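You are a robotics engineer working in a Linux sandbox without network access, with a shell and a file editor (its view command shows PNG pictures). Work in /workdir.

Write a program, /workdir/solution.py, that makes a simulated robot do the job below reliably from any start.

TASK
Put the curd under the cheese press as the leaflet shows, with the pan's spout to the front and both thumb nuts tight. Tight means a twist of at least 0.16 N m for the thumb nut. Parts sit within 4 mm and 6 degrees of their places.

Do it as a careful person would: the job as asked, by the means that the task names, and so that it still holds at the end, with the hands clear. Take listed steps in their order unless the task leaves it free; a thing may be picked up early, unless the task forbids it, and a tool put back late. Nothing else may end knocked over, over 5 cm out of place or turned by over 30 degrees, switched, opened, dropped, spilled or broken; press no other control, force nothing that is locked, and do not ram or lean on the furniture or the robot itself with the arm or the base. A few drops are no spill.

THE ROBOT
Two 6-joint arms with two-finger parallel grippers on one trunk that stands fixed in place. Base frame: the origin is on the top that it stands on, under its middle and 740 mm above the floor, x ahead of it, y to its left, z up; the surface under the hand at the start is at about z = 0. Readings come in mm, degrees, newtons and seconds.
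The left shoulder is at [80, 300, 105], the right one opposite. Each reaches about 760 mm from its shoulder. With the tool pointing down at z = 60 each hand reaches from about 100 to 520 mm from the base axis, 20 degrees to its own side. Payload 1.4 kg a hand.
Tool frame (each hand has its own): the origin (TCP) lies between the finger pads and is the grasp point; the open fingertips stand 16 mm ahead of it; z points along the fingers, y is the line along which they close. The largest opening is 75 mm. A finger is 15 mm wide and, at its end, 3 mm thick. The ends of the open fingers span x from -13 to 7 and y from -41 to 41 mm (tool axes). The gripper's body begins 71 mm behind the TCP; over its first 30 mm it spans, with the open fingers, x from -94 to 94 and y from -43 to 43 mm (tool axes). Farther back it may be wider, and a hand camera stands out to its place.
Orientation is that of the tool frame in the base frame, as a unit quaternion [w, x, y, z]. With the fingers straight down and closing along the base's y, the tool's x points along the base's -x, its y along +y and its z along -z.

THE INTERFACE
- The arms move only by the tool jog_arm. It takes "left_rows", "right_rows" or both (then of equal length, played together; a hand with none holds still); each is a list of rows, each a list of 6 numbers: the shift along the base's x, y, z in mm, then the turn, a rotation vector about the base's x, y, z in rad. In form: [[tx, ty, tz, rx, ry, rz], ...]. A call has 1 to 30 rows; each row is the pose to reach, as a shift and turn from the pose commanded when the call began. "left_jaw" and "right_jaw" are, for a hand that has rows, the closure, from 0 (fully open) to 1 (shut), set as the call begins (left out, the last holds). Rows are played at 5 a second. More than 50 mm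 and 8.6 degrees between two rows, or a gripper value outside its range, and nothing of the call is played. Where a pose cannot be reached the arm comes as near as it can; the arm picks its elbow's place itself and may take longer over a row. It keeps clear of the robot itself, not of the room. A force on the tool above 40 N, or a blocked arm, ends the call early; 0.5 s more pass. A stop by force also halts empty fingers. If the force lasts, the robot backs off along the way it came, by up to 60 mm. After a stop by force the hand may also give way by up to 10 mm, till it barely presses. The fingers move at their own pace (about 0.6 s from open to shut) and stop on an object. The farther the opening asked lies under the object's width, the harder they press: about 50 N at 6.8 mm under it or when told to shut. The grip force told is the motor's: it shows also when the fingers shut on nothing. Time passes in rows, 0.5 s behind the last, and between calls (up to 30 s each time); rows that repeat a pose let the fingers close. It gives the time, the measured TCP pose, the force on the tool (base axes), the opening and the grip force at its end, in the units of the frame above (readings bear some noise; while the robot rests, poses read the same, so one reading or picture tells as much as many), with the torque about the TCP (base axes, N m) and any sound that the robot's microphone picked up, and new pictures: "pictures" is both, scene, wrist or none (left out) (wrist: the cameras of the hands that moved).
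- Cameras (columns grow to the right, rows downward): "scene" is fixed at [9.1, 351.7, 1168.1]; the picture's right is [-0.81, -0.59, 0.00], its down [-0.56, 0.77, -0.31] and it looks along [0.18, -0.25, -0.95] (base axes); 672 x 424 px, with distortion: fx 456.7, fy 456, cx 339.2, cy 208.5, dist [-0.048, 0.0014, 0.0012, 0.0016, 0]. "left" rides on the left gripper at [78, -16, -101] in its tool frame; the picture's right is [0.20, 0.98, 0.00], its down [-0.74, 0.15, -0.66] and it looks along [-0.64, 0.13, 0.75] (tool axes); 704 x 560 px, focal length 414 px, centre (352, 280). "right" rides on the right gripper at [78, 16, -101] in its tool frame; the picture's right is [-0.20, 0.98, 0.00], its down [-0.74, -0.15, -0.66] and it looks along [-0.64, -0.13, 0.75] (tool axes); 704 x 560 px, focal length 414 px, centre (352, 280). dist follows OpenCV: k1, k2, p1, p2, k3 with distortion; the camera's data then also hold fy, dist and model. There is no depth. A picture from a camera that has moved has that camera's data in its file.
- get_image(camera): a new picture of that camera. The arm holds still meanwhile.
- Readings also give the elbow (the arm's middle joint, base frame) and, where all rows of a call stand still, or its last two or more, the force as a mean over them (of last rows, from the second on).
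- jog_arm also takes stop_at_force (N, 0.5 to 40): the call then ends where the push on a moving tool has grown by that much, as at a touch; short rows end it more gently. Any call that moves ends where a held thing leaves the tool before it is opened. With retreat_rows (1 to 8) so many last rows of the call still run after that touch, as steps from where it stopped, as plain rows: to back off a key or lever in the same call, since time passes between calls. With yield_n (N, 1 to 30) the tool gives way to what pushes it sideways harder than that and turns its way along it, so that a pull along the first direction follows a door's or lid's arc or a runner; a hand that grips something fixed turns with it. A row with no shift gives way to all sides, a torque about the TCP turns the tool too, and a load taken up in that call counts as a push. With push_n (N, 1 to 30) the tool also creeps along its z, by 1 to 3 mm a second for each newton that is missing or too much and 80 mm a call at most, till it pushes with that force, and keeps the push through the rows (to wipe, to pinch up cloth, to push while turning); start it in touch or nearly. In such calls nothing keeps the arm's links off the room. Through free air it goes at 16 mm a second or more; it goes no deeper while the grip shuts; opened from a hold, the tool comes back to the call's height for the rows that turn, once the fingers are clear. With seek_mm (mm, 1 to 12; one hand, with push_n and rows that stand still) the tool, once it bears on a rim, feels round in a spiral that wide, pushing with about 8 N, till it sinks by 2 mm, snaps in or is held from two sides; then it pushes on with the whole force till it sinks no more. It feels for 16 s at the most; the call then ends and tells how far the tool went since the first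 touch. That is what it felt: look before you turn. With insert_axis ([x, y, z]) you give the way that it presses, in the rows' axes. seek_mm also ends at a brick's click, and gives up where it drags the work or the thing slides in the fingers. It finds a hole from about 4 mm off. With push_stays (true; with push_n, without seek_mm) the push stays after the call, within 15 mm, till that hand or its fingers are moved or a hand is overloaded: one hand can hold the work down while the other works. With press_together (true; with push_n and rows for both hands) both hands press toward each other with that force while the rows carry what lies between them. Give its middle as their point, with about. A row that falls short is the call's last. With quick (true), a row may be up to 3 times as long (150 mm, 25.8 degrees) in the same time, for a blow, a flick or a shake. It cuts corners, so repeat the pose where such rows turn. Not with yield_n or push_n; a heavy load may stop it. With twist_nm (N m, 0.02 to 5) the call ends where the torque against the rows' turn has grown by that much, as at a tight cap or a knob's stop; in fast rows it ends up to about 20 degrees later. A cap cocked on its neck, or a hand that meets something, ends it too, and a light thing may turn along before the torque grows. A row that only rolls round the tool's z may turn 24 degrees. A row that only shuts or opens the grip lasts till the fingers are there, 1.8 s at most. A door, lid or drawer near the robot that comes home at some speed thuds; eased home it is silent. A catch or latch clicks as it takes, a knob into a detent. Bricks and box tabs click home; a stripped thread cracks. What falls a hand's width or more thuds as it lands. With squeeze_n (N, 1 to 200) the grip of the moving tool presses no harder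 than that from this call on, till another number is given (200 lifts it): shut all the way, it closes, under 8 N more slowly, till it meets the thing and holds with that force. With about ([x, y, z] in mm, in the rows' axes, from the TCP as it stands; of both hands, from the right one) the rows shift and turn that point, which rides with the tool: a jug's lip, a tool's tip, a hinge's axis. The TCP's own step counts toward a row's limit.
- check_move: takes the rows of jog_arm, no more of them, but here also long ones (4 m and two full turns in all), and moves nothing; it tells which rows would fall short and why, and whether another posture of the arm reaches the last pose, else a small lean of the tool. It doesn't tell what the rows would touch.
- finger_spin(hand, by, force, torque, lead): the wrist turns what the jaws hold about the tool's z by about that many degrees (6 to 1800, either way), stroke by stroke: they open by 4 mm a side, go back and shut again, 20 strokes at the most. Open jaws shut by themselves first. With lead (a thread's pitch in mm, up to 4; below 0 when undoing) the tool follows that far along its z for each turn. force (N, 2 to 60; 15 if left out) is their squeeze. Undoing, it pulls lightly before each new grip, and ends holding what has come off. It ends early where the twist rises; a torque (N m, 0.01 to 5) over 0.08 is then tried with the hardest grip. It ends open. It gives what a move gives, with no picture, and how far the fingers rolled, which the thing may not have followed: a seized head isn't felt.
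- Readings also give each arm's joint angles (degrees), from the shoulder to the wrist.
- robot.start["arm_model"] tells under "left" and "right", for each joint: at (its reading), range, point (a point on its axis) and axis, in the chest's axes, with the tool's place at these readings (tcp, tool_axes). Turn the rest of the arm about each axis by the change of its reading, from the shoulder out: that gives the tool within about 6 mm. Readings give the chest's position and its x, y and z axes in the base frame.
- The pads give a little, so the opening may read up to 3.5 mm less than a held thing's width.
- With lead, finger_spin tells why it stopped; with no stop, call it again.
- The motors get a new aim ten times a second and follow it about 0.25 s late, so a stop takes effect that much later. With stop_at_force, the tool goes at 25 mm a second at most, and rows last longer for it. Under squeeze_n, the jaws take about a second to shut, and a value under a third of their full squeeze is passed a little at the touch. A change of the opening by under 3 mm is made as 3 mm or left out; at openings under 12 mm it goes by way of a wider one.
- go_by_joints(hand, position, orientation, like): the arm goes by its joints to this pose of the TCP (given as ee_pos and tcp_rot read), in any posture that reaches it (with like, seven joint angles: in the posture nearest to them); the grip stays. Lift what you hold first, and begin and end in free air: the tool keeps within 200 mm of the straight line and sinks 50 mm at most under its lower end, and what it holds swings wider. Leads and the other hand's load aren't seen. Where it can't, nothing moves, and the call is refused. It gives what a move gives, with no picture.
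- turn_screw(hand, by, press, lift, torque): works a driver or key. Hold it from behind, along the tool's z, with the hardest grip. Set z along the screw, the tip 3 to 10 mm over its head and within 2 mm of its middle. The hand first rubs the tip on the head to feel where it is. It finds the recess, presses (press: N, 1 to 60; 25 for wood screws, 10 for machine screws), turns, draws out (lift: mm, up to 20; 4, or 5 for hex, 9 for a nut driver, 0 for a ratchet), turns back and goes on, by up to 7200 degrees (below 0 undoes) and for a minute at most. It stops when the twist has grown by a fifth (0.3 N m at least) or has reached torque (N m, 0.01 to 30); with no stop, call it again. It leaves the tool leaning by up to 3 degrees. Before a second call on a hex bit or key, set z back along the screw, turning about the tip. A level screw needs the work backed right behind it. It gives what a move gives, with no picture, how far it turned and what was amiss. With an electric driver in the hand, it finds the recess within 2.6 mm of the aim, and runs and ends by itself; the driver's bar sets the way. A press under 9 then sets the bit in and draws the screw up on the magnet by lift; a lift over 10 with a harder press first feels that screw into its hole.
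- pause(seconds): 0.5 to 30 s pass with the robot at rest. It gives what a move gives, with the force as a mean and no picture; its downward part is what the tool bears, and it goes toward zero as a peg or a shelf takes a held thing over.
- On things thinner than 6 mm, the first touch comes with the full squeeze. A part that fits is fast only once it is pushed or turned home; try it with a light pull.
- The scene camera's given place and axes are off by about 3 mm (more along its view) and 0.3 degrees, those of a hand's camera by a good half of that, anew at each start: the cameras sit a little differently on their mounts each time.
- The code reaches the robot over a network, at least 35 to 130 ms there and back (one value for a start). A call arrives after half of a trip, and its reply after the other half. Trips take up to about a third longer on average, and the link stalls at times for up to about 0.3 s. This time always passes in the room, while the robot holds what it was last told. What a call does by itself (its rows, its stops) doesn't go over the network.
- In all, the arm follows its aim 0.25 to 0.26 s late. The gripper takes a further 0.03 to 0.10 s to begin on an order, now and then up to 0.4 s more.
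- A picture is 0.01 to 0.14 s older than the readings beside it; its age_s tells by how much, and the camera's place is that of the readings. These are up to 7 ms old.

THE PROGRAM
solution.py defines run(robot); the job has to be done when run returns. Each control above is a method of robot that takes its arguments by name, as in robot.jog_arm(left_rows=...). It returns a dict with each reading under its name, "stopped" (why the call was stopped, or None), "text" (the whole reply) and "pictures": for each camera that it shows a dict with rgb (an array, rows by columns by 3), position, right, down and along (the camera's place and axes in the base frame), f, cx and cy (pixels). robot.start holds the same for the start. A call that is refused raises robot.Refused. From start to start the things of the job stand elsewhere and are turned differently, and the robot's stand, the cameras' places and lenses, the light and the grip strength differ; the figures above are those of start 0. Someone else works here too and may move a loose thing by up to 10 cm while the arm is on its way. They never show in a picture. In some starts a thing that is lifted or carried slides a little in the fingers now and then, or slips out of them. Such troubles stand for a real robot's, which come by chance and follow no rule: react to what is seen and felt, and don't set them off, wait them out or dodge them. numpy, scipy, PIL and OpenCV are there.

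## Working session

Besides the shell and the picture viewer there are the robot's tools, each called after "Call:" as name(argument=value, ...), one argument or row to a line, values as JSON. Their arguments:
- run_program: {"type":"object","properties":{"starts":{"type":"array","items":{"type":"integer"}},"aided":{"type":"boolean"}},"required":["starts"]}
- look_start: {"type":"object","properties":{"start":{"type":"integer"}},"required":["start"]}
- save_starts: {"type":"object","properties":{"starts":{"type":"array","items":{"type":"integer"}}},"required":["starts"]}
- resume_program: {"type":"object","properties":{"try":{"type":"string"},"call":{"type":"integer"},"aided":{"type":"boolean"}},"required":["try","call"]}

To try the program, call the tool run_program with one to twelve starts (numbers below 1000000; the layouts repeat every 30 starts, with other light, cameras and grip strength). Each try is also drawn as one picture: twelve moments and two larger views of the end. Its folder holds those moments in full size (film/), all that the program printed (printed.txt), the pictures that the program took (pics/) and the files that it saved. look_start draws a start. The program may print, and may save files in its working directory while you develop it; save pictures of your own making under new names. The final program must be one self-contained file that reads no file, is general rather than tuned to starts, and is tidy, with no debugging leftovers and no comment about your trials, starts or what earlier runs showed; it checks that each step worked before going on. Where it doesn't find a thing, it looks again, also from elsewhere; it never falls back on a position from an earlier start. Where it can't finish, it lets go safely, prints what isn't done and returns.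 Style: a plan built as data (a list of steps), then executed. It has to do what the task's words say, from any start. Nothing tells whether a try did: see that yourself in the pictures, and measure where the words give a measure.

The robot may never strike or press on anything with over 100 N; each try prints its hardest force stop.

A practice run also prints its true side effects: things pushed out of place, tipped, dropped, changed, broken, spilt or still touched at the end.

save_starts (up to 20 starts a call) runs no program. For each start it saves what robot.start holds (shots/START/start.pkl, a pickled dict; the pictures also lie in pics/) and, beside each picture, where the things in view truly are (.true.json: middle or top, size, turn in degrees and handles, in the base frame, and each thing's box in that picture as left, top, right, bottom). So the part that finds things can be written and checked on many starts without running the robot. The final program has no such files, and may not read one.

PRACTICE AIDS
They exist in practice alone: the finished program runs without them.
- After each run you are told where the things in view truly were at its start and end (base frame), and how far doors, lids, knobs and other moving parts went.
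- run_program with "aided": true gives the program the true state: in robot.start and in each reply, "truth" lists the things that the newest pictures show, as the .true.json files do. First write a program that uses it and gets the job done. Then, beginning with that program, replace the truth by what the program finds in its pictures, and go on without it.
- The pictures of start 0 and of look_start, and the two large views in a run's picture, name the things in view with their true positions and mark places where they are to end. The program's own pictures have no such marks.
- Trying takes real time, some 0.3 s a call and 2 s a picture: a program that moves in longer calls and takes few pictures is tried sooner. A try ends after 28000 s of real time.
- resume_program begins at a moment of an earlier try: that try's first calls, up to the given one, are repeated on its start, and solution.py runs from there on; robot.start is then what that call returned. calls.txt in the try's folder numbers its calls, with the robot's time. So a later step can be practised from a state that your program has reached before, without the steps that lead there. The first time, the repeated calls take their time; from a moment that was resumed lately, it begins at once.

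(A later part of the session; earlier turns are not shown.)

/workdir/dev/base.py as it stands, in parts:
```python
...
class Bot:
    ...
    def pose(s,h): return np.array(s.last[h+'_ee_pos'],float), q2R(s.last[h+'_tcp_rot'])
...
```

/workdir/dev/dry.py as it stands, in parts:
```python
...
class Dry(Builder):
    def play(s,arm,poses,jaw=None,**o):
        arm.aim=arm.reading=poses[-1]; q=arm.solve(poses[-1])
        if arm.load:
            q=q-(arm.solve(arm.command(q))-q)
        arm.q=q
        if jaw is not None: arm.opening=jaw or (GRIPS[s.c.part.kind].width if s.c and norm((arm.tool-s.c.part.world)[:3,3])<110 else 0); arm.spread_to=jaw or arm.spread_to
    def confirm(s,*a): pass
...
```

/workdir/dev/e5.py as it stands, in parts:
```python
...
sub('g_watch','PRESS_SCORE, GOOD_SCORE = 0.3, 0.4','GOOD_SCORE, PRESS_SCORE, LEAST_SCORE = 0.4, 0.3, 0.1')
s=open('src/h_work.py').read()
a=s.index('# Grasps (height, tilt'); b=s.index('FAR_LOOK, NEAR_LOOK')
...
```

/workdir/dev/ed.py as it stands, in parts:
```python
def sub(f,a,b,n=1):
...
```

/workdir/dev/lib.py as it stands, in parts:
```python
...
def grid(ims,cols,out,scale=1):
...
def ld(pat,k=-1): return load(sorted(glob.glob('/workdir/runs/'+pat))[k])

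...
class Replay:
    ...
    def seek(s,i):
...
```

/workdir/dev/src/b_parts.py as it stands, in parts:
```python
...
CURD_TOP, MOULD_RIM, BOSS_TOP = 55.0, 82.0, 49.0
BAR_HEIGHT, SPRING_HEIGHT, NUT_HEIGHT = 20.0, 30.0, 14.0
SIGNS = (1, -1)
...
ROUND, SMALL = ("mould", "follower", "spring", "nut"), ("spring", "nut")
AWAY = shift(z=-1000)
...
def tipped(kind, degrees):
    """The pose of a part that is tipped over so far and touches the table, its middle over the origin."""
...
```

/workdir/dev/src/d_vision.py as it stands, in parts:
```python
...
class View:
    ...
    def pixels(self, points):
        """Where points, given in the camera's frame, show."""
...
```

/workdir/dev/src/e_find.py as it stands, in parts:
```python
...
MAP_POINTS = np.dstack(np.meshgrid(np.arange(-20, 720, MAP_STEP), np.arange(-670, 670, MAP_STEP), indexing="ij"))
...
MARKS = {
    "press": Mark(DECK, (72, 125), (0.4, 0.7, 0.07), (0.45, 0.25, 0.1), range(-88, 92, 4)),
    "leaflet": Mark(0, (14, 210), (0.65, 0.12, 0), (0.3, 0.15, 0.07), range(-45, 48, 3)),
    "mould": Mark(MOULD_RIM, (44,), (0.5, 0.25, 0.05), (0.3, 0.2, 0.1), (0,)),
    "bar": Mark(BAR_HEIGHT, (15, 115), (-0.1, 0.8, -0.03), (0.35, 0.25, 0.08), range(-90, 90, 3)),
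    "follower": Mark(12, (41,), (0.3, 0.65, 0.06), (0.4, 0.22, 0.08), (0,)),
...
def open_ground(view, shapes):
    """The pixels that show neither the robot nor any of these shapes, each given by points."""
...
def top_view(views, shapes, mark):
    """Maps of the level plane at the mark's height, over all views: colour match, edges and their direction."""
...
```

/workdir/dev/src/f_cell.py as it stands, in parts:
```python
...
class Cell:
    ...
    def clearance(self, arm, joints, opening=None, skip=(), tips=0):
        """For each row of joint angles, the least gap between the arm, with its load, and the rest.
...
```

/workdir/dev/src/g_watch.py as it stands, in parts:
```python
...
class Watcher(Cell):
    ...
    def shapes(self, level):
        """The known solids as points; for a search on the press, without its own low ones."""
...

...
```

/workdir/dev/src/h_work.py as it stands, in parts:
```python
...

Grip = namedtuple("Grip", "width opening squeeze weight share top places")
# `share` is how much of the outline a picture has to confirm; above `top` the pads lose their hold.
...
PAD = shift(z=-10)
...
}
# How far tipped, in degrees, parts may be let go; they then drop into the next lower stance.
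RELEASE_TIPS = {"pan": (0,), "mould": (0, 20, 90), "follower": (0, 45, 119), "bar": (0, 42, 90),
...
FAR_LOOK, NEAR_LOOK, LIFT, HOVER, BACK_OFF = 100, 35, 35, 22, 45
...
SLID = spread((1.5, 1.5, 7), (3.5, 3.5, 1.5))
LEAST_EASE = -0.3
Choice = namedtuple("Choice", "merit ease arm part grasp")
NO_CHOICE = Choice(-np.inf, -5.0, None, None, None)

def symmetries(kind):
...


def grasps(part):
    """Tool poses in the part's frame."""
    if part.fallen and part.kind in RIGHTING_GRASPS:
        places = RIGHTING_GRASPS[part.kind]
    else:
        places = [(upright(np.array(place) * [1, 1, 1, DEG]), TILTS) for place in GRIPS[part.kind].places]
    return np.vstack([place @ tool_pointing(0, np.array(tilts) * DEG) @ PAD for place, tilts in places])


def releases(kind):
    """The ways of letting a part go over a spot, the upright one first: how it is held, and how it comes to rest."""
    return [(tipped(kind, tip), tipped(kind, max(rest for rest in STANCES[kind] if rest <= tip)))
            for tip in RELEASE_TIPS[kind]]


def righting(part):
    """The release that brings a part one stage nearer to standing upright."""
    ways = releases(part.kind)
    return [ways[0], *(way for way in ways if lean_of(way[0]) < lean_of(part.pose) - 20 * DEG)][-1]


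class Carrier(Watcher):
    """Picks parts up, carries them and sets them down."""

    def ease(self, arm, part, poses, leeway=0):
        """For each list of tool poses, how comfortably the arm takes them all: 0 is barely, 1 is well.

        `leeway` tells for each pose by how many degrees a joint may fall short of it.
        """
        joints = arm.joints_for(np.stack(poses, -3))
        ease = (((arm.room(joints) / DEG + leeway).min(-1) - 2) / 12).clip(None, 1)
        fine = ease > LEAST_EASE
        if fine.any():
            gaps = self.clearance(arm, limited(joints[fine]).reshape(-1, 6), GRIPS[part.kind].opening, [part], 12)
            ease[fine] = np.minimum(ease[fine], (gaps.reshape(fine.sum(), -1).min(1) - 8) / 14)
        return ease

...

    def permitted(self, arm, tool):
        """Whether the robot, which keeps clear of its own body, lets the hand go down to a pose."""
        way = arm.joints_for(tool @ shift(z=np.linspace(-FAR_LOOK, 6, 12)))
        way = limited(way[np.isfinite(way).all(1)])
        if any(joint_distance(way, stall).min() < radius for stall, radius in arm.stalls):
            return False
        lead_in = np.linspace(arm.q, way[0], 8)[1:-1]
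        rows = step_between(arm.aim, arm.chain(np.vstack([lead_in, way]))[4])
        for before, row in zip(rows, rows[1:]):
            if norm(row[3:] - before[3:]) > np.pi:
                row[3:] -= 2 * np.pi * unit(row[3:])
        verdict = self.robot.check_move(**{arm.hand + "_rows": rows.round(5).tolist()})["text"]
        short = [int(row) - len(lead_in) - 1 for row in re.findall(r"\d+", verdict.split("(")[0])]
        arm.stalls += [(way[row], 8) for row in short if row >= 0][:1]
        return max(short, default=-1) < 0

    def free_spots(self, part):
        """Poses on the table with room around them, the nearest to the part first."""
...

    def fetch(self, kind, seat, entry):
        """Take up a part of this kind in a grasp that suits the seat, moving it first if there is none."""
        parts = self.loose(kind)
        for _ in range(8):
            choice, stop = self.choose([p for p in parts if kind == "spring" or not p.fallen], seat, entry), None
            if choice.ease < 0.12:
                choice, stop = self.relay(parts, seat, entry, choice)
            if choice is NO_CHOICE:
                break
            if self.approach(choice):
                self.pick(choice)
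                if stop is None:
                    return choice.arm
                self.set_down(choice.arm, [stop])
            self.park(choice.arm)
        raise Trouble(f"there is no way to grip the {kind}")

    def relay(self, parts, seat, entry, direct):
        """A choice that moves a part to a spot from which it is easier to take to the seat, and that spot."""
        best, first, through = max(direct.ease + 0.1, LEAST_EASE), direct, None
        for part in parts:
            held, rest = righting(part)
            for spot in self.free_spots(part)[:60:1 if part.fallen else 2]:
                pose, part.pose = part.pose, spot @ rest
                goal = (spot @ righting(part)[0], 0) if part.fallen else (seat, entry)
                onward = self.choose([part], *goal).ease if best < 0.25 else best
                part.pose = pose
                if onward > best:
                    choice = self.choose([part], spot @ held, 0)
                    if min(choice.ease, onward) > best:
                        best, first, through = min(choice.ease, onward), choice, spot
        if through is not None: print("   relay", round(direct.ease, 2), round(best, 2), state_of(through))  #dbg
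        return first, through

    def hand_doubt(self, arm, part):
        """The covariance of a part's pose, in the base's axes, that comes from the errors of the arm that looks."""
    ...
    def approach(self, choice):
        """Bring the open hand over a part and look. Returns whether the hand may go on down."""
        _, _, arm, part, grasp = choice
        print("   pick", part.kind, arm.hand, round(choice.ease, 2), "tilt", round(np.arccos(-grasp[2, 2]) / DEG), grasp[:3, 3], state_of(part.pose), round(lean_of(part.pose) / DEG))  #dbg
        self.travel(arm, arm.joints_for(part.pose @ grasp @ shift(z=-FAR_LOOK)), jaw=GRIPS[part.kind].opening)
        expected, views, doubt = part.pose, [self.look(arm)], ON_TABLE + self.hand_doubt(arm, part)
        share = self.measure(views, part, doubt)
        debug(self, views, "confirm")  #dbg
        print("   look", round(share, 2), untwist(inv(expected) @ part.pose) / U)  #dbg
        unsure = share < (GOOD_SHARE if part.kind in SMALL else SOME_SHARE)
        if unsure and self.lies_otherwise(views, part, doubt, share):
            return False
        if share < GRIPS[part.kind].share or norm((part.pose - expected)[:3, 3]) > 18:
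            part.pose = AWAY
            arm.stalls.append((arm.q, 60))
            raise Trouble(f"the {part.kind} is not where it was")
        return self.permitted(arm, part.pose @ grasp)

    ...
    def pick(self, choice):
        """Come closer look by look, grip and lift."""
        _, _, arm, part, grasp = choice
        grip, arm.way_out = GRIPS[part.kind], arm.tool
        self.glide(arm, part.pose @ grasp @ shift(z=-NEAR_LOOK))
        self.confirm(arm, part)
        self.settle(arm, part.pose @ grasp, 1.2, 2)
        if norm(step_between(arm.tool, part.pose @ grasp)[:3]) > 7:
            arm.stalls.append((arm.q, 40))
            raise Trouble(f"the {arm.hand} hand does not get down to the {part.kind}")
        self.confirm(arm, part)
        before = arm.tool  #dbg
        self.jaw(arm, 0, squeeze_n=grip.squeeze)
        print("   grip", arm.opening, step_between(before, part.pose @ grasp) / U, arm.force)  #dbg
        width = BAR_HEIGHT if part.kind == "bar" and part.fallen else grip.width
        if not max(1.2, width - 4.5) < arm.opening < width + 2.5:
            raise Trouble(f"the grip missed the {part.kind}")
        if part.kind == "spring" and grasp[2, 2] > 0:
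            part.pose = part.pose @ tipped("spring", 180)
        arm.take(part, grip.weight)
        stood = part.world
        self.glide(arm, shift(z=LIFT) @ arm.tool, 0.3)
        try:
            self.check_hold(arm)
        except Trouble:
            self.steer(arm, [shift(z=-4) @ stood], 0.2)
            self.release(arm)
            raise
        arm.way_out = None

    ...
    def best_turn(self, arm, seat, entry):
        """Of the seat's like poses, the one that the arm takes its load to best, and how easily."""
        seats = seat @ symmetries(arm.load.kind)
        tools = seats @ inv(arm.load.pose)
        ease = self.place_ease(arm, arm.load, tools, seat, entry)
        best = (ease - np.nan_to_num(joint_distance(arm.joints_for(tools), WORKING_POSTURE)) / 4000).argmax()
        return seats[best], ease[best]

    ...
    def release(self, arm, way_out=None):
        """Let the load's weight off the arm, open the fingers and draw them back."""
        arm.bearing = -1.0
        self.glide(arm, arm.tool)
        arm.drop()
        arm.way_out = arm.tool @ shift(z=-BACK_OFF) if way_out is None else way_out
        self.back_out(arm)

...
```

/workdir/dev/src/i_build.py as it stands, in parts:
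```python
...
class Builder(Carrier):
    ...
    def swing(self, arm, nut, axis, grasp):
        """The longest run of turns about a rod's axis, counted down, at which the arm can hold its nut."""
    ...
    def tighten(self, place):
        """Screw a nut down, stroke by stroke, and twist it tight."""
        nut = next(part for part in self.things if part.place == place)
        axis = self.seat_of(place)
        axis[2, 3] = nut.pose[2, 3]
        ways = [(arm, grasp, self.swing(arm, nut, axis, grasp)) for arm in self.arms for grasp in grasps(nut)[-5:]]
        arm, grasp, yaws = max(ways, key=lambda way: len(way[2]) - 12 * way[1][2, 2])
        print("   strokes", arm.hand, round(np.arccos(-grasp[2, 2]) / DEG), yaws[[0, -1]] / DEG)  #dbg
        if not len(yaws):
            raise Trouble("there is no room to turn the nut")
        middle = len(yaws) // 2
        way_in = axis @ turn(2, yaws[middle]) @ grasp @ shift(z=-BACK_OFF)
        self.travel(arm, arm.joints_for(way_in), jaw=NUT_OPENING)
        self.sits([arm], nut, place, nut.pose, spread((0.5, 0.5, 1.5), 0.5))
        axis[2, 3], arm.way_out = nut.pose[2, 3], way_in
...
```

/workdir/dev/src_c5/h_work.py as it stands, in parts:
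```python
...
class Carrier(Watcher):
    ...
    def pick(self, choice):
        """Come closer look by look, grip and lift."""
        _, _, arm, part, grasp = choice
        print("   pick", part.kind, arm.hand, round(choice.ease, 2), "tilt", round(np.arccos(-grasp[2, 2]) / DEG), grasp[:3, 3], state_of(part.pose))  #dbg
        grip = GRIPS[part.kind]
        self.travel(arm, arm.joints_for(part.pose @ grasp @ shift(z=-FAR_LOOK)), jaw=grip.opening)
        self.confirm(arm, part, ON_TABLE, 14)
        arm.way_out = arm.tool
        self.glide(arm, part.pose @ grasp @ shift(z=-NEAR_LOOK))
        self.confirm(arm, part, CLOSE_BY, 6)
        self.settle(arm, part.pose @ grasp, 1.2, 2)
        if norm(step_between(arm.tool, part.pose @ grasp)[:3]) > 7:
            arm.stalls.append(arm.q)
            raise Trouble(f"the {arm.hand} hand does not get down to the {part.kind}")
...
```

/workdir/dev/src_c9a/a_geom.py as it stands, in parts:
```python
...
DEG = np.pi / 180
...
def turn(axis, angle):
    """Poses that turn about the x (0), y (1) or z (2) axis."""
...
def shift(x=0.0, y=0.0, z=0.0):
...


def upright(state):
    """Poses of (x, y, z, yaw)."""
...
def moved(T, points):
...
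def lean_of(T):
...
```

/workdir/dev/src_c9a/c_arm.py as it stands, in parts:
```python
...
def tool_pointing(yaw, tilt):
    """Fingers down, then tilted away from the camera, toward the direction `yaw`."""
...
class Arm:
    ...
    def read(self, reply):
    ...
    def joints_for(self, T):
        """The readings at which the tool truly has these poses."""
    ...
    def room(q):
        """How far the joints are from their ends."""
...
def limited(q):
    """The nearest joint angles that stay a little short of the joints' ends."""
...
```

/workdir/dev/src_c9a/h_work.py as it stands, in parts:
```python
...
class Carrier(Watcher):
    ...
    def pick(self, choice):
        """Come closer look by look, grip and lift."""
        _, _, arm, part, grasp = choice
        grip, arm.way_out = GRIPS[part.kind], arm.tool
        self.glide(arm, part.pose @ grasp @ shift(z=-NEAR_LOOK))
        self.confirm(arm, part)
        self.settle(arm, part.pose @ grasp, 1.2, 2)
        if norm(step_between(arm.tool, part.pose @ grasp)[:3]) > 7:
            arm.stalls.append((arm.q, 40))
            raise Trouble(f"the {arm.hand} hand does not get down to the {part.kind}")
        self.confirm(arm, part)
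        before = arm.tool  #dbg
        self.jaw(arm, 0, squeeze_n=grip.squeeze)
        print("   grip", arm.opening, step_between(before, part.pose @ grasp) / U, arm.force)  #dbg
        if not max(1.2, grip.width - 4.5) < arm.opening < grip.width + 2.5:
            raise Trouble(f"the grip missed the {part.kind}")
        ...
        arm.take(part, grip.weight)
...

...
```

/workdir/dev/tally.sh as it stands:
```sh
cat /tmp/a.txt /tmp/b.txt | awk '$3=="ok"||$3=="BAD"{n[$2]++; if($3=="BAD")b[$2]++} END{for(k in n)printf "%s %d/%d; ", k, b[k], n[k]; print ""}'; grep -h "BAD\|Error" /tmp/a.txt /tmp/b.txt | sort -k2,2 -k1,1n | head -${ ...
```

```bash
cd /workdir/dev; cat > e6.py <<'EOF'
from ed import sub
s=open('src/h_work.py').read()
a=s.index('Grip = namedtuple'); b=s.index('# How far tipped, in degrees, parts may')
s=s[:a]+'''PAD, FINGER_TIP = shift(z=-10), 16
SIDEWAYS = turn(1, -np.pi / 2)


def grasps(places, tilts=(-30, -20, -10, 0, 10, 20, 25, 30, 35, 40)):
    """Tool poses at places (x, y, z, yaw); the fingers close across the yaw and tilt along it, in degrees."""
    frames = upright(np.array(places) * [1, 1, 1, DEG])
    return (frames[:, None] @ tool_pointing(0, np.array(tilts) * DEG) @ PAD).reshape(-1, 4, 4)


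# `share` is how much of the outline a picture has to confirm; above `top` the pads lose their hold.
Grip = namedtuple("Grip", "width opening squeeze weight share top grasps")
MOULD_WALL = [(0, s * 43.5, MOULD_RIM - 9, 0) for s in SIGNS]
PAN_WALLS = [(x, s * 62.5, 14, yaw) for s in SIGNS for x in (-22, 0, 22) for yaw in (0, 180)] + [
    (x, y, 14, s * 90) for x, y in ((56.5, -22), (56.5, 0), (56.5, 22), (-56.5, -36), (-56.5, 36)) for s in SIGNS]
GRIPS = {
    "pan": Grip(3, 14, 200, 2.7, 0.5, 21, grasps(PAN_WALLS)),
    "mould": Grip(3, 22, 200, 4.8, 0.6, MOULD_RIM, grasps(MOULD_WALL)),
    "follower": Grip(42, 62, 200, 1.2, 0.6, BOSS_TOP, grasps([(0, 0, BOSS_TOP - 10, 0)])),
    "bar": Grip(30, 50, 200, 1.0, 0.65, BAR_HEIGHT,
                grasps([(0, -s * y, 11, s * 90) for s in SIGNS for y in (0, 18, 36, 50)])),
    "spring": Grip(18, 34, 15, 0.1, 0.45, SPRING_HEIGHT, grasps([(0, 0, 17, 0)])),
    "nut": Grip(30, 46, 200, 0.4, 0.55, NUT_HEIGHT + 1, grasps([(0, 0, 10, 0)])),
}


def by_sides(kind, places, tilts):
    return GRIPS[kind]._replace(grasps=grasps(places, tilts))


def by_faces(kind, thickness, radius, tilts, along=(0,)):
    places = [(thickness / 2, y, radius, s * 90) for s in SIGNS for y in along]
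    return GRIPS[kind]._replace(width=thickness, opening=thickness + 18, grasps=SIDEWAYS @ grasps(places, tilts))


# Grips for parts that have fallen over. A spring can go on its rod in the first; the other
# parts are turned back and set down first, a nut that is upside down in two stages.
FALLEN_GRIPS = {
    "pan": [GRIPS["pan"]],
    "mould": [by_sides("mould", MOULD_WALL, (-65, -55, -45, 45, 55, 65))],
    "follower": [by_sides("follower", [(0, 0, 36, 0)], (-95, -85, -70, 70, 85, 95)),
                 by_faces("follower", 12, 31, (-25, 0, 25))],
    "bar": [by_faces("bar", BAR_HEIGHT, 5, (-15, 0, 15, 30), (-25, 0, 25))],
    "spring": [by_sides("spring", [(0, 0, 20, 0)], (-100, -85, -70, -60, 50, 65, 78, 88)),
               by_faces("spring", SPRING_HEIGHT, 1, (0,))],
    "nut": [by_sides("nut", [(0, 0, 4, 0)], (-135, 146, 150)),
            by_sides("nut", [(0, 0, 9.5, 0)], (-88, -75, -60, 60, 75, 88))],
}
'''+s[b:]
a=s.index('def grasps(part)'); b=s.index('def releases(kind)')
s=s[:a]+s[b:]
a=s.index('    def ease(self'); b=s.index('    def permitted(self')
s=s[:a]+'''    def ease(self, arm, part, pose, opening, tools, leeway=0):
        """For each list of tool poses, how comfortably the arm takes them all: 0 is barely, 1 is well.

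        In the first, the fingers are around the part, which has the given pose.
        `leeway` tells for each tool pose by how many degrees a joint may fall short of it.
        """
        joints = arm.joints_for(np.stack(tools, -3))
        tips = moved(tools[0], np.array([(0, s * (opening + 3) / 2, FINGER_TIP) for s in SIGNS]))[..., 2].min(-1)
        ease = np.minimum((tips - moved(pose, part.body)[:, 2].min() + 1.5) / 3,
                          ((arm.room(joints) / DEG + leeway).min(-1) - 2) / 12).clip(None, 1)
        fine = ease > LEAST_EASE
        if fine.any():
            gaps = self.clearance(arm, limited(joints[fine]).reshape(-1, 6), opening, [part], 12)
            ease[fine] = np.minimum(ease[fine], (gaps.reshape(fine.sum(), -1).min(1) - 8) / 14)
        return ease

    def pick_ease(self, arm, part, opening, tools):
        way = [tools @ shift(z=-back) for back in (0, NEAR_LOOK, 65, FAR_LOOK)] + [shift(z=LIFT) @ tools]
        return self.ease(arm, part, part.pose, opening, way, (0, 1, 3, 5, 2))

    def place_ease(self, arm, part, opening, tools, seat, entry):
        way = [shift(z=up) @ tools for up in (0, entry / 2, entry + HOVER)] + [tools @ shift(z=-BACK_OFF)]
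        if part.kind == "nut" and entry:
            way += [seat @ shift(z=entry + 5) @ turn(2, s * 38 * DEG) @ inv(seat) @ tools for s in SIGNS]
        return self.ease(arm, part, seat, opening, way)

    def choices(self, arm, part, grip, seat, entry):
        """The ways in which an arm can take a part to a seat in one of its grips."""
        held = grip.grasps[:, None]
        turned = symmetries(part.kind) @ held
        options = turned if part.kind in ROUND else held
        if part.kind == "spring" and part.fallen:
            options = np.concatenate([options, tipped("spring", 180) @ options], 1)
        picking = self.pick_ease(arm, part, grip.opening, part.pose @ options)
        placing = np.full((len(held), 1), -5.0)
        usable = picking.max(1) > LEAST_EASE
        placing[usable, 0] = self.place_ease(arm, part, grip.opening, seat @ turned[usable], seat, entry).max(1)
        ease, joints = np.minimum(picking, placing), arm.joints_for(part.pose @ options)
        comfort = (0.2 * (picking + placing) - 0.8 * held[..., 2, 2]
                   - 0.08 * np.nan_to_num(abs(joints[..., 5]) + 2 * abs(joints[..., 4] - np.pi / 2)))
        merit = np.where(ease > 0, ease.clip(None, 0.7) + comfort, ease - 9)
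        return [Choice(merit[k], ease[k], arm, part, grip, options[k]) for k in zip(*np.nonzero(ease > LEAST_EASE))]

    def choose(self, parts, seat, entry):
        """The best arm, part and grasp for taking one of these parts to a seat."""
        choices = [choice for arm in self.arms for part in parts
                   for grip in (FALLEN_GRIPS[part.kind] if part.fallen else [GRIPS[part.kind]])
                   for choice in self.choices(arm, part, grip, seat, entry)]
        choices.sort(key=lambda choice: -choice.merit)
        return next((c for c in choices if self.permitted(c.arm, c.part.pose @ c.grasp)), NO_CHOICE)

'''+s[b:]
a=s.index('        best, first, through = max(direct.ease'); b=s.index('        if through is not None: print')
s=s[:a]+'''        best, first, through = max(direct.ease + 0.1, LEAST_EASE), direct, None
        for part in parts:
            spots = self.free_spots(part)[:60:1 if part.fallen else 2]
            for held, rest in releases(part.kind):
                if lean_of(held) > part.fallen * (lean_of(part.pose) + 10 * DEG) or lean_of(held) and best > FAIR_EASE:
                    break
                for spot in spots:
                    pose, part.pose = part.pose, spot @ rest
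                    goal = (spot @ righting(part), 0) if part.fallen else (seat, entry)
                    onward = self.choose([part], *goal).ease if best < 0.25 else best
                    part.pose = pose
                    if onward > best:
                        choice = self.choose([part], spot @ held, 0)
                        if min(choice.ease, onward) > best:
                            best, first, through = min(choice.ease, onward), choice, spot
'''+s[b:]
a=s.index('def righting(part)'); b=s.index('class Carrier')
s=s[:a]+'''def righting(part):
    """How a fallen part is let go to bring it one stage nearer to standing upright."""
    return [held for held, _ in releases(part.kind) if lean_of(held) < lean_of(part.pose) - 20 * DEG][-1]


'''+s[b:]
open('src/h_work.py','w').write(s)
sub('h_work','''LEAST_EASE = -0.3
Choice = namedtuple("Choice", "merit ease arm part grasp")
NO_CHOICE = Choice(-np.inf, -5.0, None, None, None)''','''LEAST_EASE, FAIR_EASE = -0.3, 0.12
Choice = namedtuple("Choice", "merit ease arm part grip grasp")
NO_CHOICE = Choice(-np.inf, -5.0, None, None, None, None)''')
sub('h_work','if choice.ease < 0.12:','if choice.ease < FAIR_EASE:')
sub('h_work','_, _, arm, part, grasp = choice','_, _, arm, part, grip, grasp = choice',2)
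sub('h_work','shift(z=-FAR_LOOK)), jaw=GRIPS[part.kind].opening)','shift(z=-FAR_LOOK)), jaw=grip.opening)')
sub('h_work','''        if share < GRIPS[part.kind].share or norm((part.pose - expected)[:3, 3]) > 18:''','''        if share < grip.share or norm((part.pose - expected)[:3, 3]) > 18:''')
sub('h_work','grip, arm.way_out = GRIPS[part.kind], arm.tool','arm.way_out = arm.tool')
sub('h_work','''        width = BAR_HEIGHT if part.kind == "bar" and part.fallen else grip.width
        if not max(1.2, width - 4.5) < arm.opening < width + 2.5:''','''        if not max(1.2, grip.width - 4.5) < arm.opening < grip.width + 2.5:''')
sub('h_work','ease = self.place_ease(arm, arm.load, tools, seat, entry)','ease = self.place_ease(arm, arm.load, arm.spread_to, tools, seat, entry)')
sub('i_build','''        ways = [(arm, grasp, self.swing(arm, nut, axis, grasp)) for arm in self.arms for grasp in grasps(nut)[-5:]]''','''        ways = [(arm, grasp, self.swing(arm, nut, axis, grasp))
                for arm in self.arms for grasp in GRIPS["nut"].grasps[-5:]]''')
sub('dry.py','GRIPS[s.c.part.kind].width','s.c.grip.width')
EOF
PYTHONPATH=. python e6.py; ONLY=spring90,follower119,mould90,bar90,nut90,nut180 timeout 570 bash plan.sh t83.py >/dev/null; bash tally.sh; pgrep -f t83.py
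```

```text
bar90 0/13; nut180 0/13; mould90 2/15; nut90 0/13; spring90 1/13; follower119 2/14; 
15 follower119 BAD [ 388. -512.] 174 1 there is no way to grip the follower 24
20 follower119 BAD [ 423. -381.] 150 1 there is no way to grip the follower 23
0 mould90 BAD [ 498. -107.] 62 1 there is no way to grip the mould 38
6 mould90 BAD [ 485. -319.] 91 1 there is no way to grip the mould 35
18 spring90 BAD [ 199. -170.] 61 1 there is no way to grip the spring 15
```

```bash
cd /workdir/dev; cat > t85.py <<'EOF'
from lib import *
import lib
out=[]
for k in (-1,-2):
    w,V=ld('042_start66/sweep*',k); w.robot=None
    for t in w.things:
        if t.kind=='nut' and t.pose is AWAY: w.seek(t,V,0)
    mark=MARKS['spring']._replace(height=37); sh=w.shapes(22)
    hue,edge,_,_=top_view(V,sh,mark)
    pts=np.dstack([MAP_POINTS,np.full(MAP_POINTS.shape[:2],37)]); tot=np.zeros(pts.shape[:2]+(2,),np.float32)
    for v in V:
        if not v.arm: continue
        loc=moved(inv(v.camera),pts).astype(np.float32); px=v.pixels(loc).astype(np.float32)
        seen=cv2.remap(open_ground(v,sh),px,None,cv2.INTER_NEAREST)*(loc[...,2]>20)
        b=cv2.remap(v.busy[...,0]/v.level*2,px,None,cv2.INTER_LINEAR); tot+=np.dstack([seen,seen*b])
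    busy=tot[...,1]/(tot[...,0]+.5)
    crop=lambda m:cv2.resize((m[90:250,230:420].clip(0,1)*255).astype(np.uint8)[::-1,::-1],None,fx=1.7,fy=1.7)
    out+=[cv2.cvtColor(crop(m),cv2.COLOR_GRAY2BGR) for m in (hue,edge,hue*edge,busy)]
grid(out,4,'v.png')
EOF
python t85.py >/dev/null
```

```text
(no output)
```

View /workdir/dev/v.png

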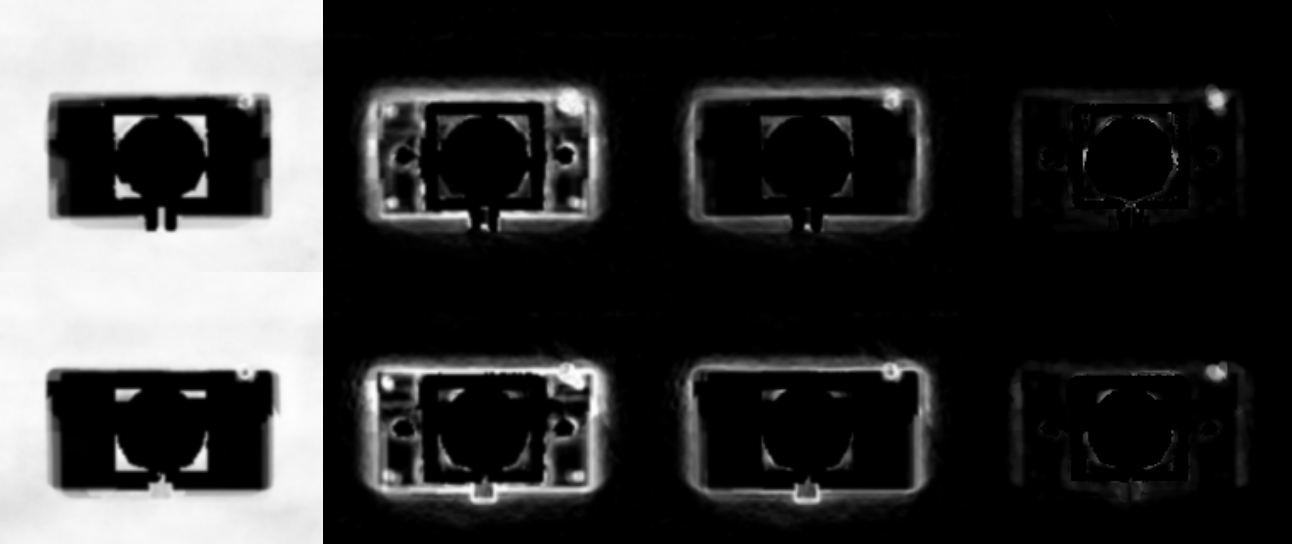

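```bash
cd /workdir/dev; ls; wc -l src/*; cat src/e_find.py
```

```text
Ms.pkl
Ms2.pkl
base.py
build.py
crops.pkl
drops.sh
dry.py
e1.py
e2.py
e3.py
e4.py
e5.py
e6.py
ed.py
final_040.py
hard.pkl
kin.py
lean.py
lib.py
m0.png
m1.png
m2.png
m3.png
m4.png
mm.py
mont.py
moves.py
plan.sh
press.pkl
press30.pkl
rep.sh
shape.py
sight.pkl
sight0.pkl
springalign.pkl
springviews.pkl
src
src_c3
src_c5
src_c6
src_c7
src_c8
src_c9a
survey.py
t1.py
t10.py
t11.py
t12.py
t13.py
t14.py
t15.py
t16.py
t17.py
t18.py
t19.py
t2.py
t20.py
t21.py
t22.py
t23.py
t24.py
t25.py
t26.py
t27.py
t28.py
t29.py
t3.py
t30.py
t31.py
t32.py
t33.py
t34.py
t35.py
t36.py
t37.py
t38.py
t39.py
t4.py
t40.py
t41.py
t42.py
t43.py
t44.py
t45.py
t46.py
t47.py
t48.py
t49.py
t5.py
t50.py
t51.py
t52.py
t53.py
t54.py
t55.py
t56.py
t57.py
t58.py
t59.py
t6.py
t60.py
t61.py
t62.py
t63.py
t64.py
t65.py
t66.py
t67.py
t68.py
t69.py
t7.py
t70.py
t71.py
t72.py
t73.py
t74.py
t75.py
t76.py
t77.py
t78.py
t79.py
t8.py
t80.py
t81.py
t82.py
t83.py
t84.py
t85.py
t9.py
tally.sh
unused.py
v.png
v2.png
vis0.py
vis1.py
x_drop.py
x_exp.py
x_log.py
x_photo.py
x_run.py
x_survey.py
   242 src/a_geom.py
   153 src/b_parts.py
   186 src/c_arm.py
   236 src/d_vision.py
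   166 src/e_find.py
   205 src/f_cell.py
   194 src/g_watch.py
   333 src/h_work.py
   355 src/i_build.py
  2070 total
# ---------------------------------------------------------------- finding the things

MAP_STEP = 2.0
MAP_POINTS = np.dstack(np.meshgrid(np.arange(-20, 720, MAP_STEP), np.arange(-670, 670, MAP_STEP), indexing="ij"))
Mark = namedtuple("Mark", "height half colour tolerance yaws")
# How things look from above: the height and half size of their main outline, their colour
# against the table's (brightness, red over blue, green) and the turns to try, in degrees.
MARKS = {
    "press": Mark(DECK, (72, 125), (0.4, 0.7, 0.07), (0.45, 0.25, 0.1), range(-88, 92, 4)),
    "leaflet": Mark(0, (14, 210), (0.65, 0.12, 0), (0.3, 0.15, 0.07), range(-45, 48, 3)),
    "mould": Mark(MOULD_RIM, (44,), (0.5, 0.25, 0.05), (0.3, 0.2, 0.1), (0,)),
    "bar": Mark(BAR_HEIGHT, (15, 115), (-0.1, 0.8, -0.03), (0.35, 0.25, 0.08), range(-90, 90, 3)),
    "follower": Mark(12, (41,), (0.3, 0.65, 0.06), (0.4, 0.22, 0.08), (0,)),
    "pan": Mark(20, (57, 63), (0.2, 0.04, 0), (0.6, 0.14, 0.06), range(-90, 90, 4)),
    "nut": Mark(NUT_HEIGHT, (15,), (-0.1, 1.15, 0.3), (0.5, 0.45, 0.16), (0,)),
    "spring": Mark(SPRING_HEIGHT / 2, (10,), (0, 0.03, 0), (2, 0.14, 0.07), (0,)),
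}


def open_ground(view, shapes):
    """The pixels that show neither the robot nor any of these shapes, each given by points."""
    mask = view.free.astype(np.uint8)
    back = inv(view.camera)
    around = np.array([(np.cos(a), np.sin(a), z) for a in np.arange(0, 6.2, 0.52) for z in (-0.4, 0.4)])
    clouds = [moved(back, ball[None, :3]) + ball[3] * around for ball in view.blockers]
    for cloud in clouds + [moved(back, shape) for shape in shapes]:
        cloud = cloud[cloud[:, 2] > 20]
        if len(cloud):
            cv2.fillConvexPoly(mask, cv2.convexHull(view.pixels(cloud).astype(np.int32)), 0)
    return cv2.erode(mask, np.ones((7, 7), np.uint8))


def top_view(views, shapes, mark):
    """Maps of the level plane at the mark's height, over all views: colour match, edges and their direction."""
    points = np.dstack([MAP_POINTS, np.full(MAP_POINTS.shape[:2], mark.height)])
    total = np.zeros(points.shape[:2] + (5,), np.float32)
    for view in views:
        local = moved(inv(view.camera), points).astype(np.float32)
        pixels = view.pixels(local).astype(np.float32)
        seen = cv2.remap(open_ground(view, shapes), pixels, None, cv2.INTER_NEAREST) * (local[..., 2] > 20)
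        middle = seen * (abs(MAP_POINTS - [330, 0]) < [280, 560]).all(2) > 0
        if middle.sum() < 300:
            continue
        colours = cv2.remap(np.log(cv2.GaussianBlur(view.rgb, (0, 0), 0.8) + np.float32(12)) @ CHANNELS.T,
                            pixels, None, cv2.INTER_LINEAR)
        colours -= np.median(colours[middle], axis=0)
        hue = np.exp(-(((colours - np.float32(mark.colour)) / np.float32(mark.tolerance)) ** 2).sum(2) / 2)
        gx, gy = (cv2.Sobel(colours, cv2.CV_32F, *d) / 8 for d in ((0, 1), (1, 0)))
        xx, yy, xy = ((a * b).sum(2) for a, b in ((gx, gx), (gy, gy), (gx, gy)))
        edge = (np.sqrt(xx + yy) / 0.08 - 0.2).clip(0, 1)
        gain = edge / (xx + yy + 1e-9)
        distance = norm(local, axis=2)
        sharpness = (400 / distance).clip(0, 1) ** 2 * (abs(view.camera[2, 3] - mark.height) / distance) ** 3
        weight = cv2.erode(seen, np.ones((3, 3), np.uint8)) * sharpness
        total += np.dstack([np.ones_like(hue), hue, edge, (xx - yy) * gain, 2 * xy * gain]) * weight[..., None]
    return cv2.split(cv2.GaussianBlur(total[..., 1:] / (total[..., :1] + 0.003), (0, 0), 0.8))


def candidates(views, kind, shapes=(), level=0.0, count=3):
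    """The best places at a level for a thing of this kind, known shapes aside: (score, pose), the best first."""
    mark = MARKS[kind]._replace(height=MARKS[kind].height + level)
    hue, edge, edge_cos, edge_sin = top_view(views, shapes, mark)
    size = int((norm(mark.half) + 30) / MAP_STEP)
    grid = np.dstack(np.mgrid[-size:size + 1, -size:size + 1]) * MAP_STEP

    def mean(image, kernel, signs=1.0):
        return cv2.filter2D(image, -1, np.float32(kernel * signs / kernel.sum()), borderType=cv2.BORDER_CONSTANT)

    best, best_yaw = np.full(hue.shape, -1.0), np.zeros(hue.shape)
    for yaw in np.array(mark.yaws) * DEG:
        local = grid @ turn(2, yaw)[:2, :2]
        if len(mark.half) == 1:
            outside, normal = norm(local, axis=2) - mark.half[0], np.arctan2(grid[..., 1], grid[..., 0])
        else:
            beyond = abs(local) - mark.half
            outside, normal = beyond.max(2), yaw + beyond.argmax(2) * np.pi / 2
        rim, face, ring = np.exp(-(outside / 2) ** 2), outside < -1, (outside > 6) & (outside < 22)
        if kind == "leaflet":
            rim, ring = rim * (local[..., 0] < 0), ring & (local[..., 0] < 0)
        if kind == "spring":
            score = mean(edge * hue, face) - 1.5 * mean(edge + 0.4 * (1 - hue), ring)
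        else:
            lines = mean(edge_cos, rim, np.cos(2 * normal)) + mean(edge_sin, rim, np.sin(2 * normal))
            colour = mean(hue, face) - (0 if kind == "pan" else 0.5 * mean(hue, ring))
            score = np.sqrt(colour.clip(0) * (lines + (-0.1 if kind == "pan" else 0.15)).clip(0))
        best_yaw[score > best] = yaw
        best = np.maximum(best, score)
    found = []
    for _ in range(count):
        at = np.unravel_index(best.argmax(), best.shape)
        pose = upright([*MAP_POINTS[at], level, best_yaw[at]])
        if kind == "leaflet":
            pose = pose @ shift(82)
        found.append((best[at], pose))
        best[norm(MAP_POINTS - MAP_POINTS[at], axis=2) < 1.5 * max(mark.half) + 10] = -1
    return found


# ---------------------------------------------------------------- calibration

ARM_NOISE = spread(0.45, 0.1)
TCP_DOUBT = 4.0


class Calibration:
    """The press's place and both arms' errors, from the hand cameras' sightings of the press."""

    def __init__(self, arms, press):
        self.arms, self.press, self.sightings = arms, press, {arm: [] for arm in arms}
        self.start = np.r_[state_of(press.pose), ERROR_MEAN, ERROR_MEAN]
        self.spread = np.r_[12, 12, 1, 2.5 * DEG, ERROR_SPREAD, ERROR_SPREAD]
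        self.x, self.covariance = np.zeros(len(self.start)), None
        self.update()

    def unpack(self, x):
        values = self.start + x * self.spread
        return upright(values[:4]), dict(zip(self.arms, np.split(values[4:], 2)))

    def misses(self, x, arm, joints, cameras):
        """From the modelled tool to the one that each camera pose, in the press's frame, implies."""
        press, errors = self.unpack(x)
        return untwist(inv(arm.model(joints, errors[arm])) @ press @ cameras @ inv(arm.lens(errors[arm])))

    def doubt(self, arm, q):
        """Covariance of the tool's pose against the press, at these joint angles."""
        camera = inv(self.press.pose) @ arm.model(q, arm.error) @ arm.lens(arm.error)
        probes = self.x + 1e-4 * np.vstack([0 * self.x, np.eye(len(self.x))])
        misses = np.array([self.misses(x, arm, q, camera) for x in probes])
        slopes = (misses[1:] - misses[0]).T / 1e-4
        return slopes @ self.covariance @ slopes.T + ARM_NOISE

    def sight(self, view, things=()):
        """Measure the press in a picture and learn from it. Returns whether it was seen well."""
        arm, press = view.arm, self.press
        arm.fix = np.eye(4)
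        doubt = self.doubt(arm, view.q)
        arm.fix = inv(search([view], [press], arm.tool_at(view.q), doubt, things))
        shares, covariances = fit([view], {arm: (9 * doubt, np.eye(4))}, [press], things)
        camera, arm.fix = inv(press.pose) @ view.camera, np.eye(4)
        if shares[press] < 0.62:
            return False
        self.sightings[arm].append((view.q, camera, inv(np.linalg.cholesky(covariances[arm] + ARM_NOISE))))
        self.update()
        return True

    def update(self):
        groups = {arm: [np.array(column) for column in zip(*rows)] for arm, rows in self.sightings.items() if rows}

        def residuals(x, trust):
            errors = self.unpack(x)[1]
            terms = [x] + [(arm.model(WORKING_POSTURE, errors[arm]) - arm.chain(WORKING_POSTURE)[4])[:3, 3]
                           / TCP_DOUBT for arm in self.arms]
            for arm, (joints, cameras, whiten) in groups.items():
                rows = np.einsum("nij,nj->ni", whiten, self.misses(x, arm, joints, cameras))
                terms.append((rows / (1 + (rows ** 2).sum(1, keepdims=True) / trust) ** 0.35).ravel())
            return np.concatenate(terms)

        for trust in (1e4, 20):
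            result = least_squares(residuals, self.x, args=(trust,), ftol=1e-2, max_nfev=12)
            self.x = result.x
        self.covariance = inv(result.jac.T @ result.jac)
        self.press.pose, errors = self.unpack(self.x)
        for arm in self.arms:
            arm.error = errors[arm]
```

```bash
cd /workdir/dev; cat t85.py; cat build.py; cat plan.sh; cat drops.sh; cat x_drop.py
```

```text
from lib import *
import lib
out=[]
for k in (-1,-2):
    w,V=ld('042_start66/sweep*',k); w.robot=None
    for t in w.things:
        if t.kind=='nut' and t.pose is AWAY: w.seek(t,V,0)
    mark=MARKS['spring']._replace(height=37); sh=w.shapes(22)
    hue,edge,_,_=top_view(V,sh,mark)
    pts=np.dstack([MAP_POINTS,np.full(MAP_POINTS.shape[:2],37)]); tot=np.zeros(pts.shape[:2]+(2,),np.float32)
    for v in V:
        if not v.arm: continue
        loc=moved(inv(v.camera),pts).astype(np.float32); px=v.pixels(loc).astype(np.float32)
        seen=cv2.remap(open_ground(v,sh),px,None,cv2.INTER_NEAREST)*(loc[...,2]>20)
        b=cv2.remap(v.busy[...,0]/v.level*2,px,None,cv2.INTER_LINEAR); tot+=np.dstack([seen,seen*b])
    busy=tot[...,1]/(tot[...,0]+.5)
    crop=lambda m:cv2.resize((m[90:250,230:420].clip(0,1)*255).astype(np.uint8)[::-1,::-1],None,fx=1.7,fy=1.7)
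    out+=[cv2.cvtColor(crop(m),cv2.COLOR_GRAY2BGR) for m in (hue,edge,hue*edge,busy)]
grid(out,4,'v.png')
"""build.py [extra files...] [checkpoint.pkl]: concatenate src + extras into solution.py; with no extras the #dbg lines are stripped"""
import glob,sys,os
ck=[a for a in sys.argv[1:] if a.endswith('.pkl')]; ex=[a for a in sys.argv[1:] if a.endswith('.py')]
parts=[open(f).read() for f in sorted(glob.glob('/workdir/dev/src/*.py'))+ex]
if ex: parts.append(f'\nRESUME={os.path.abspath(ck[0]) if ck else None!r}\n')
text=''.join(parts)
if not ex: text=''.join(l for l in text.splitlines(True) if not l.rstrip().endswith('#dbg'))
open('/workdir/solution.py','w').write(text.rstrip()+'\n')
export OMP_NUM_THREADS=1 OPENBLAS_NUM_THREADS=1
(python ${1:-dry.py} $(seq 0 14) > /tmp/a.txt 2>&1 & python ${1:-dry.py} $(seq 15 29) > /tmp/b.txt 2>&1; wait); cat /tmp/a.txt /tmp/b.txt
#!/bin/bash
# after each drop: what was found of that kind and what went wrong
for d in /workdir/runs/$1*; do echo "== $d"; python - $d <<'PY'
import sys,re
kind=None; last=None
for l in open(sys.argv[1]+'/printed.txt').read().split('\n'):
    w=l.split()
    if not w: continue
    if w[0]=='DROP': kind=w[1]
    if w[0]=='LOST': kind=None
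    show = w[0] in('DROP','LOST','NOT','ALL','Traceback','relay') or 'Error' in w[0] or (w[0]=='Trouble' and 'purpose' not in l) or (w[0] in('found','leans','pick') and w[1]==kind) or (w[0]=='stances' and last==kind)
    if w[0] in('found','pick'): last=w[1]
    if w[0]=='sits': kind=None if kind and kind[:3] in l and 0 else kind
    if show: print(re.sub(r'while trying to [^:]*','',re.sub(r'(\d)\.\d+(?=[ \]])',lambda m:m.group(0)[:4],re.sub(r' +',' ',l)))[:150])
PY
done

class Saboteur(Builder):
    def present(self, arm, seat, mouth):
        part=arm.load; key=sum(bool(t.place) for t in self.things)
        if key in self.todo:
            self.todo.remove(key); R=self.luck
            others=[t for t in self.things[2:] if t is not part and not t.place and t.pose is not AWAY]
            for n in range(300):
                on_press = part.kind in SMALL or not others or (R.random()<PRESS_ODDS)
                r={'pan':60,'mould':40,'follower':38,'bar':40,'spring':0,'nut':0}[part.kind]
                if on_press:
                    xy=moved(self.press.pose,np.array([[*(R.uniform(-1,1,2)*[68+r,121+r]),0]]))[0,:2]; name='press'
                    if part.kind=='mould' and self.press.distance(np.array([[*xy,20.]]))[0]<3: continue
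                else:
                    t=others[R.integers(len(others))]; xy=moved(t.pose,t.body)[R.integers(100),:2]+R.uniform(-1,1,2)*r*.8; name=t.kind
                yaws=R.permutation(np.arange(0,360,15))*DEG; goal=None
                for z in range(30,TOP[part.kind],10):
                    poses=shift(*xy,z)@turn(2,yaws); J=arm.joints_for(poses@inv(part.pose)); ok=arm.room(J)>6*DEG
                    if ok.any():
                        ok[ok]=self.clearance(arm,J[ok],GRIPS[part.kind].opening)>16
                    if ok.any(): goal=J[ok][np.argmin(joint_distance(J[ok],arm.q))]; break
                if goal is None: continue
                try: self.travel(arm,goal)
                except Trouble as e:
                    if arm.load: continue
                    raise
                print('DROP',part.kind,'on',name,state_of(part.world),'rel',(inv(self.press.pose)@part.world)[:2,3],self.robot.n)
                arm.drop(); part.pose=AWAY; self.jaw(arm,arm.spread_to,squeeze_n=200); self.jaw(arm,arm.spread_to)
                checkpoint(self,f'dropped_step{key+1}')
                raise Trouble('dropped on purpose')
        return super().present(arm,seat,mouth)
TOP=dict(pan=100,mould=60,follower=110,bar=120,spring=130,nut=130)
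PRESS_ODDS=0.45
TODO=[0,1,2,3,4,6]
LAST=8
def run(robot):
    w=begin(robot,Saboteur); first=int(RESUME.split('step')[-1][:-4]) if RESUME else 0
    if not RESUME:
        w.todo=list(TODO); w.luck=np.random.default_rng(int(robot.start['pictures']['scene']['rgb'].sum()))
    try:
        if RESUME and 'dropped' in RESUME: w.free_hands(); w.rescan()
        for step in PLAN[first:LAST+1]:
            if not carry_out(w,step):
                w.stand_down(); print('NOT DONE',step.text); return
        print('ALL DONE',w.robot.t,w.robot.n,round(time.process_time()))
    finally:
        w.robot.save(); print(' '*2600)
ATTEMPTS=4
```

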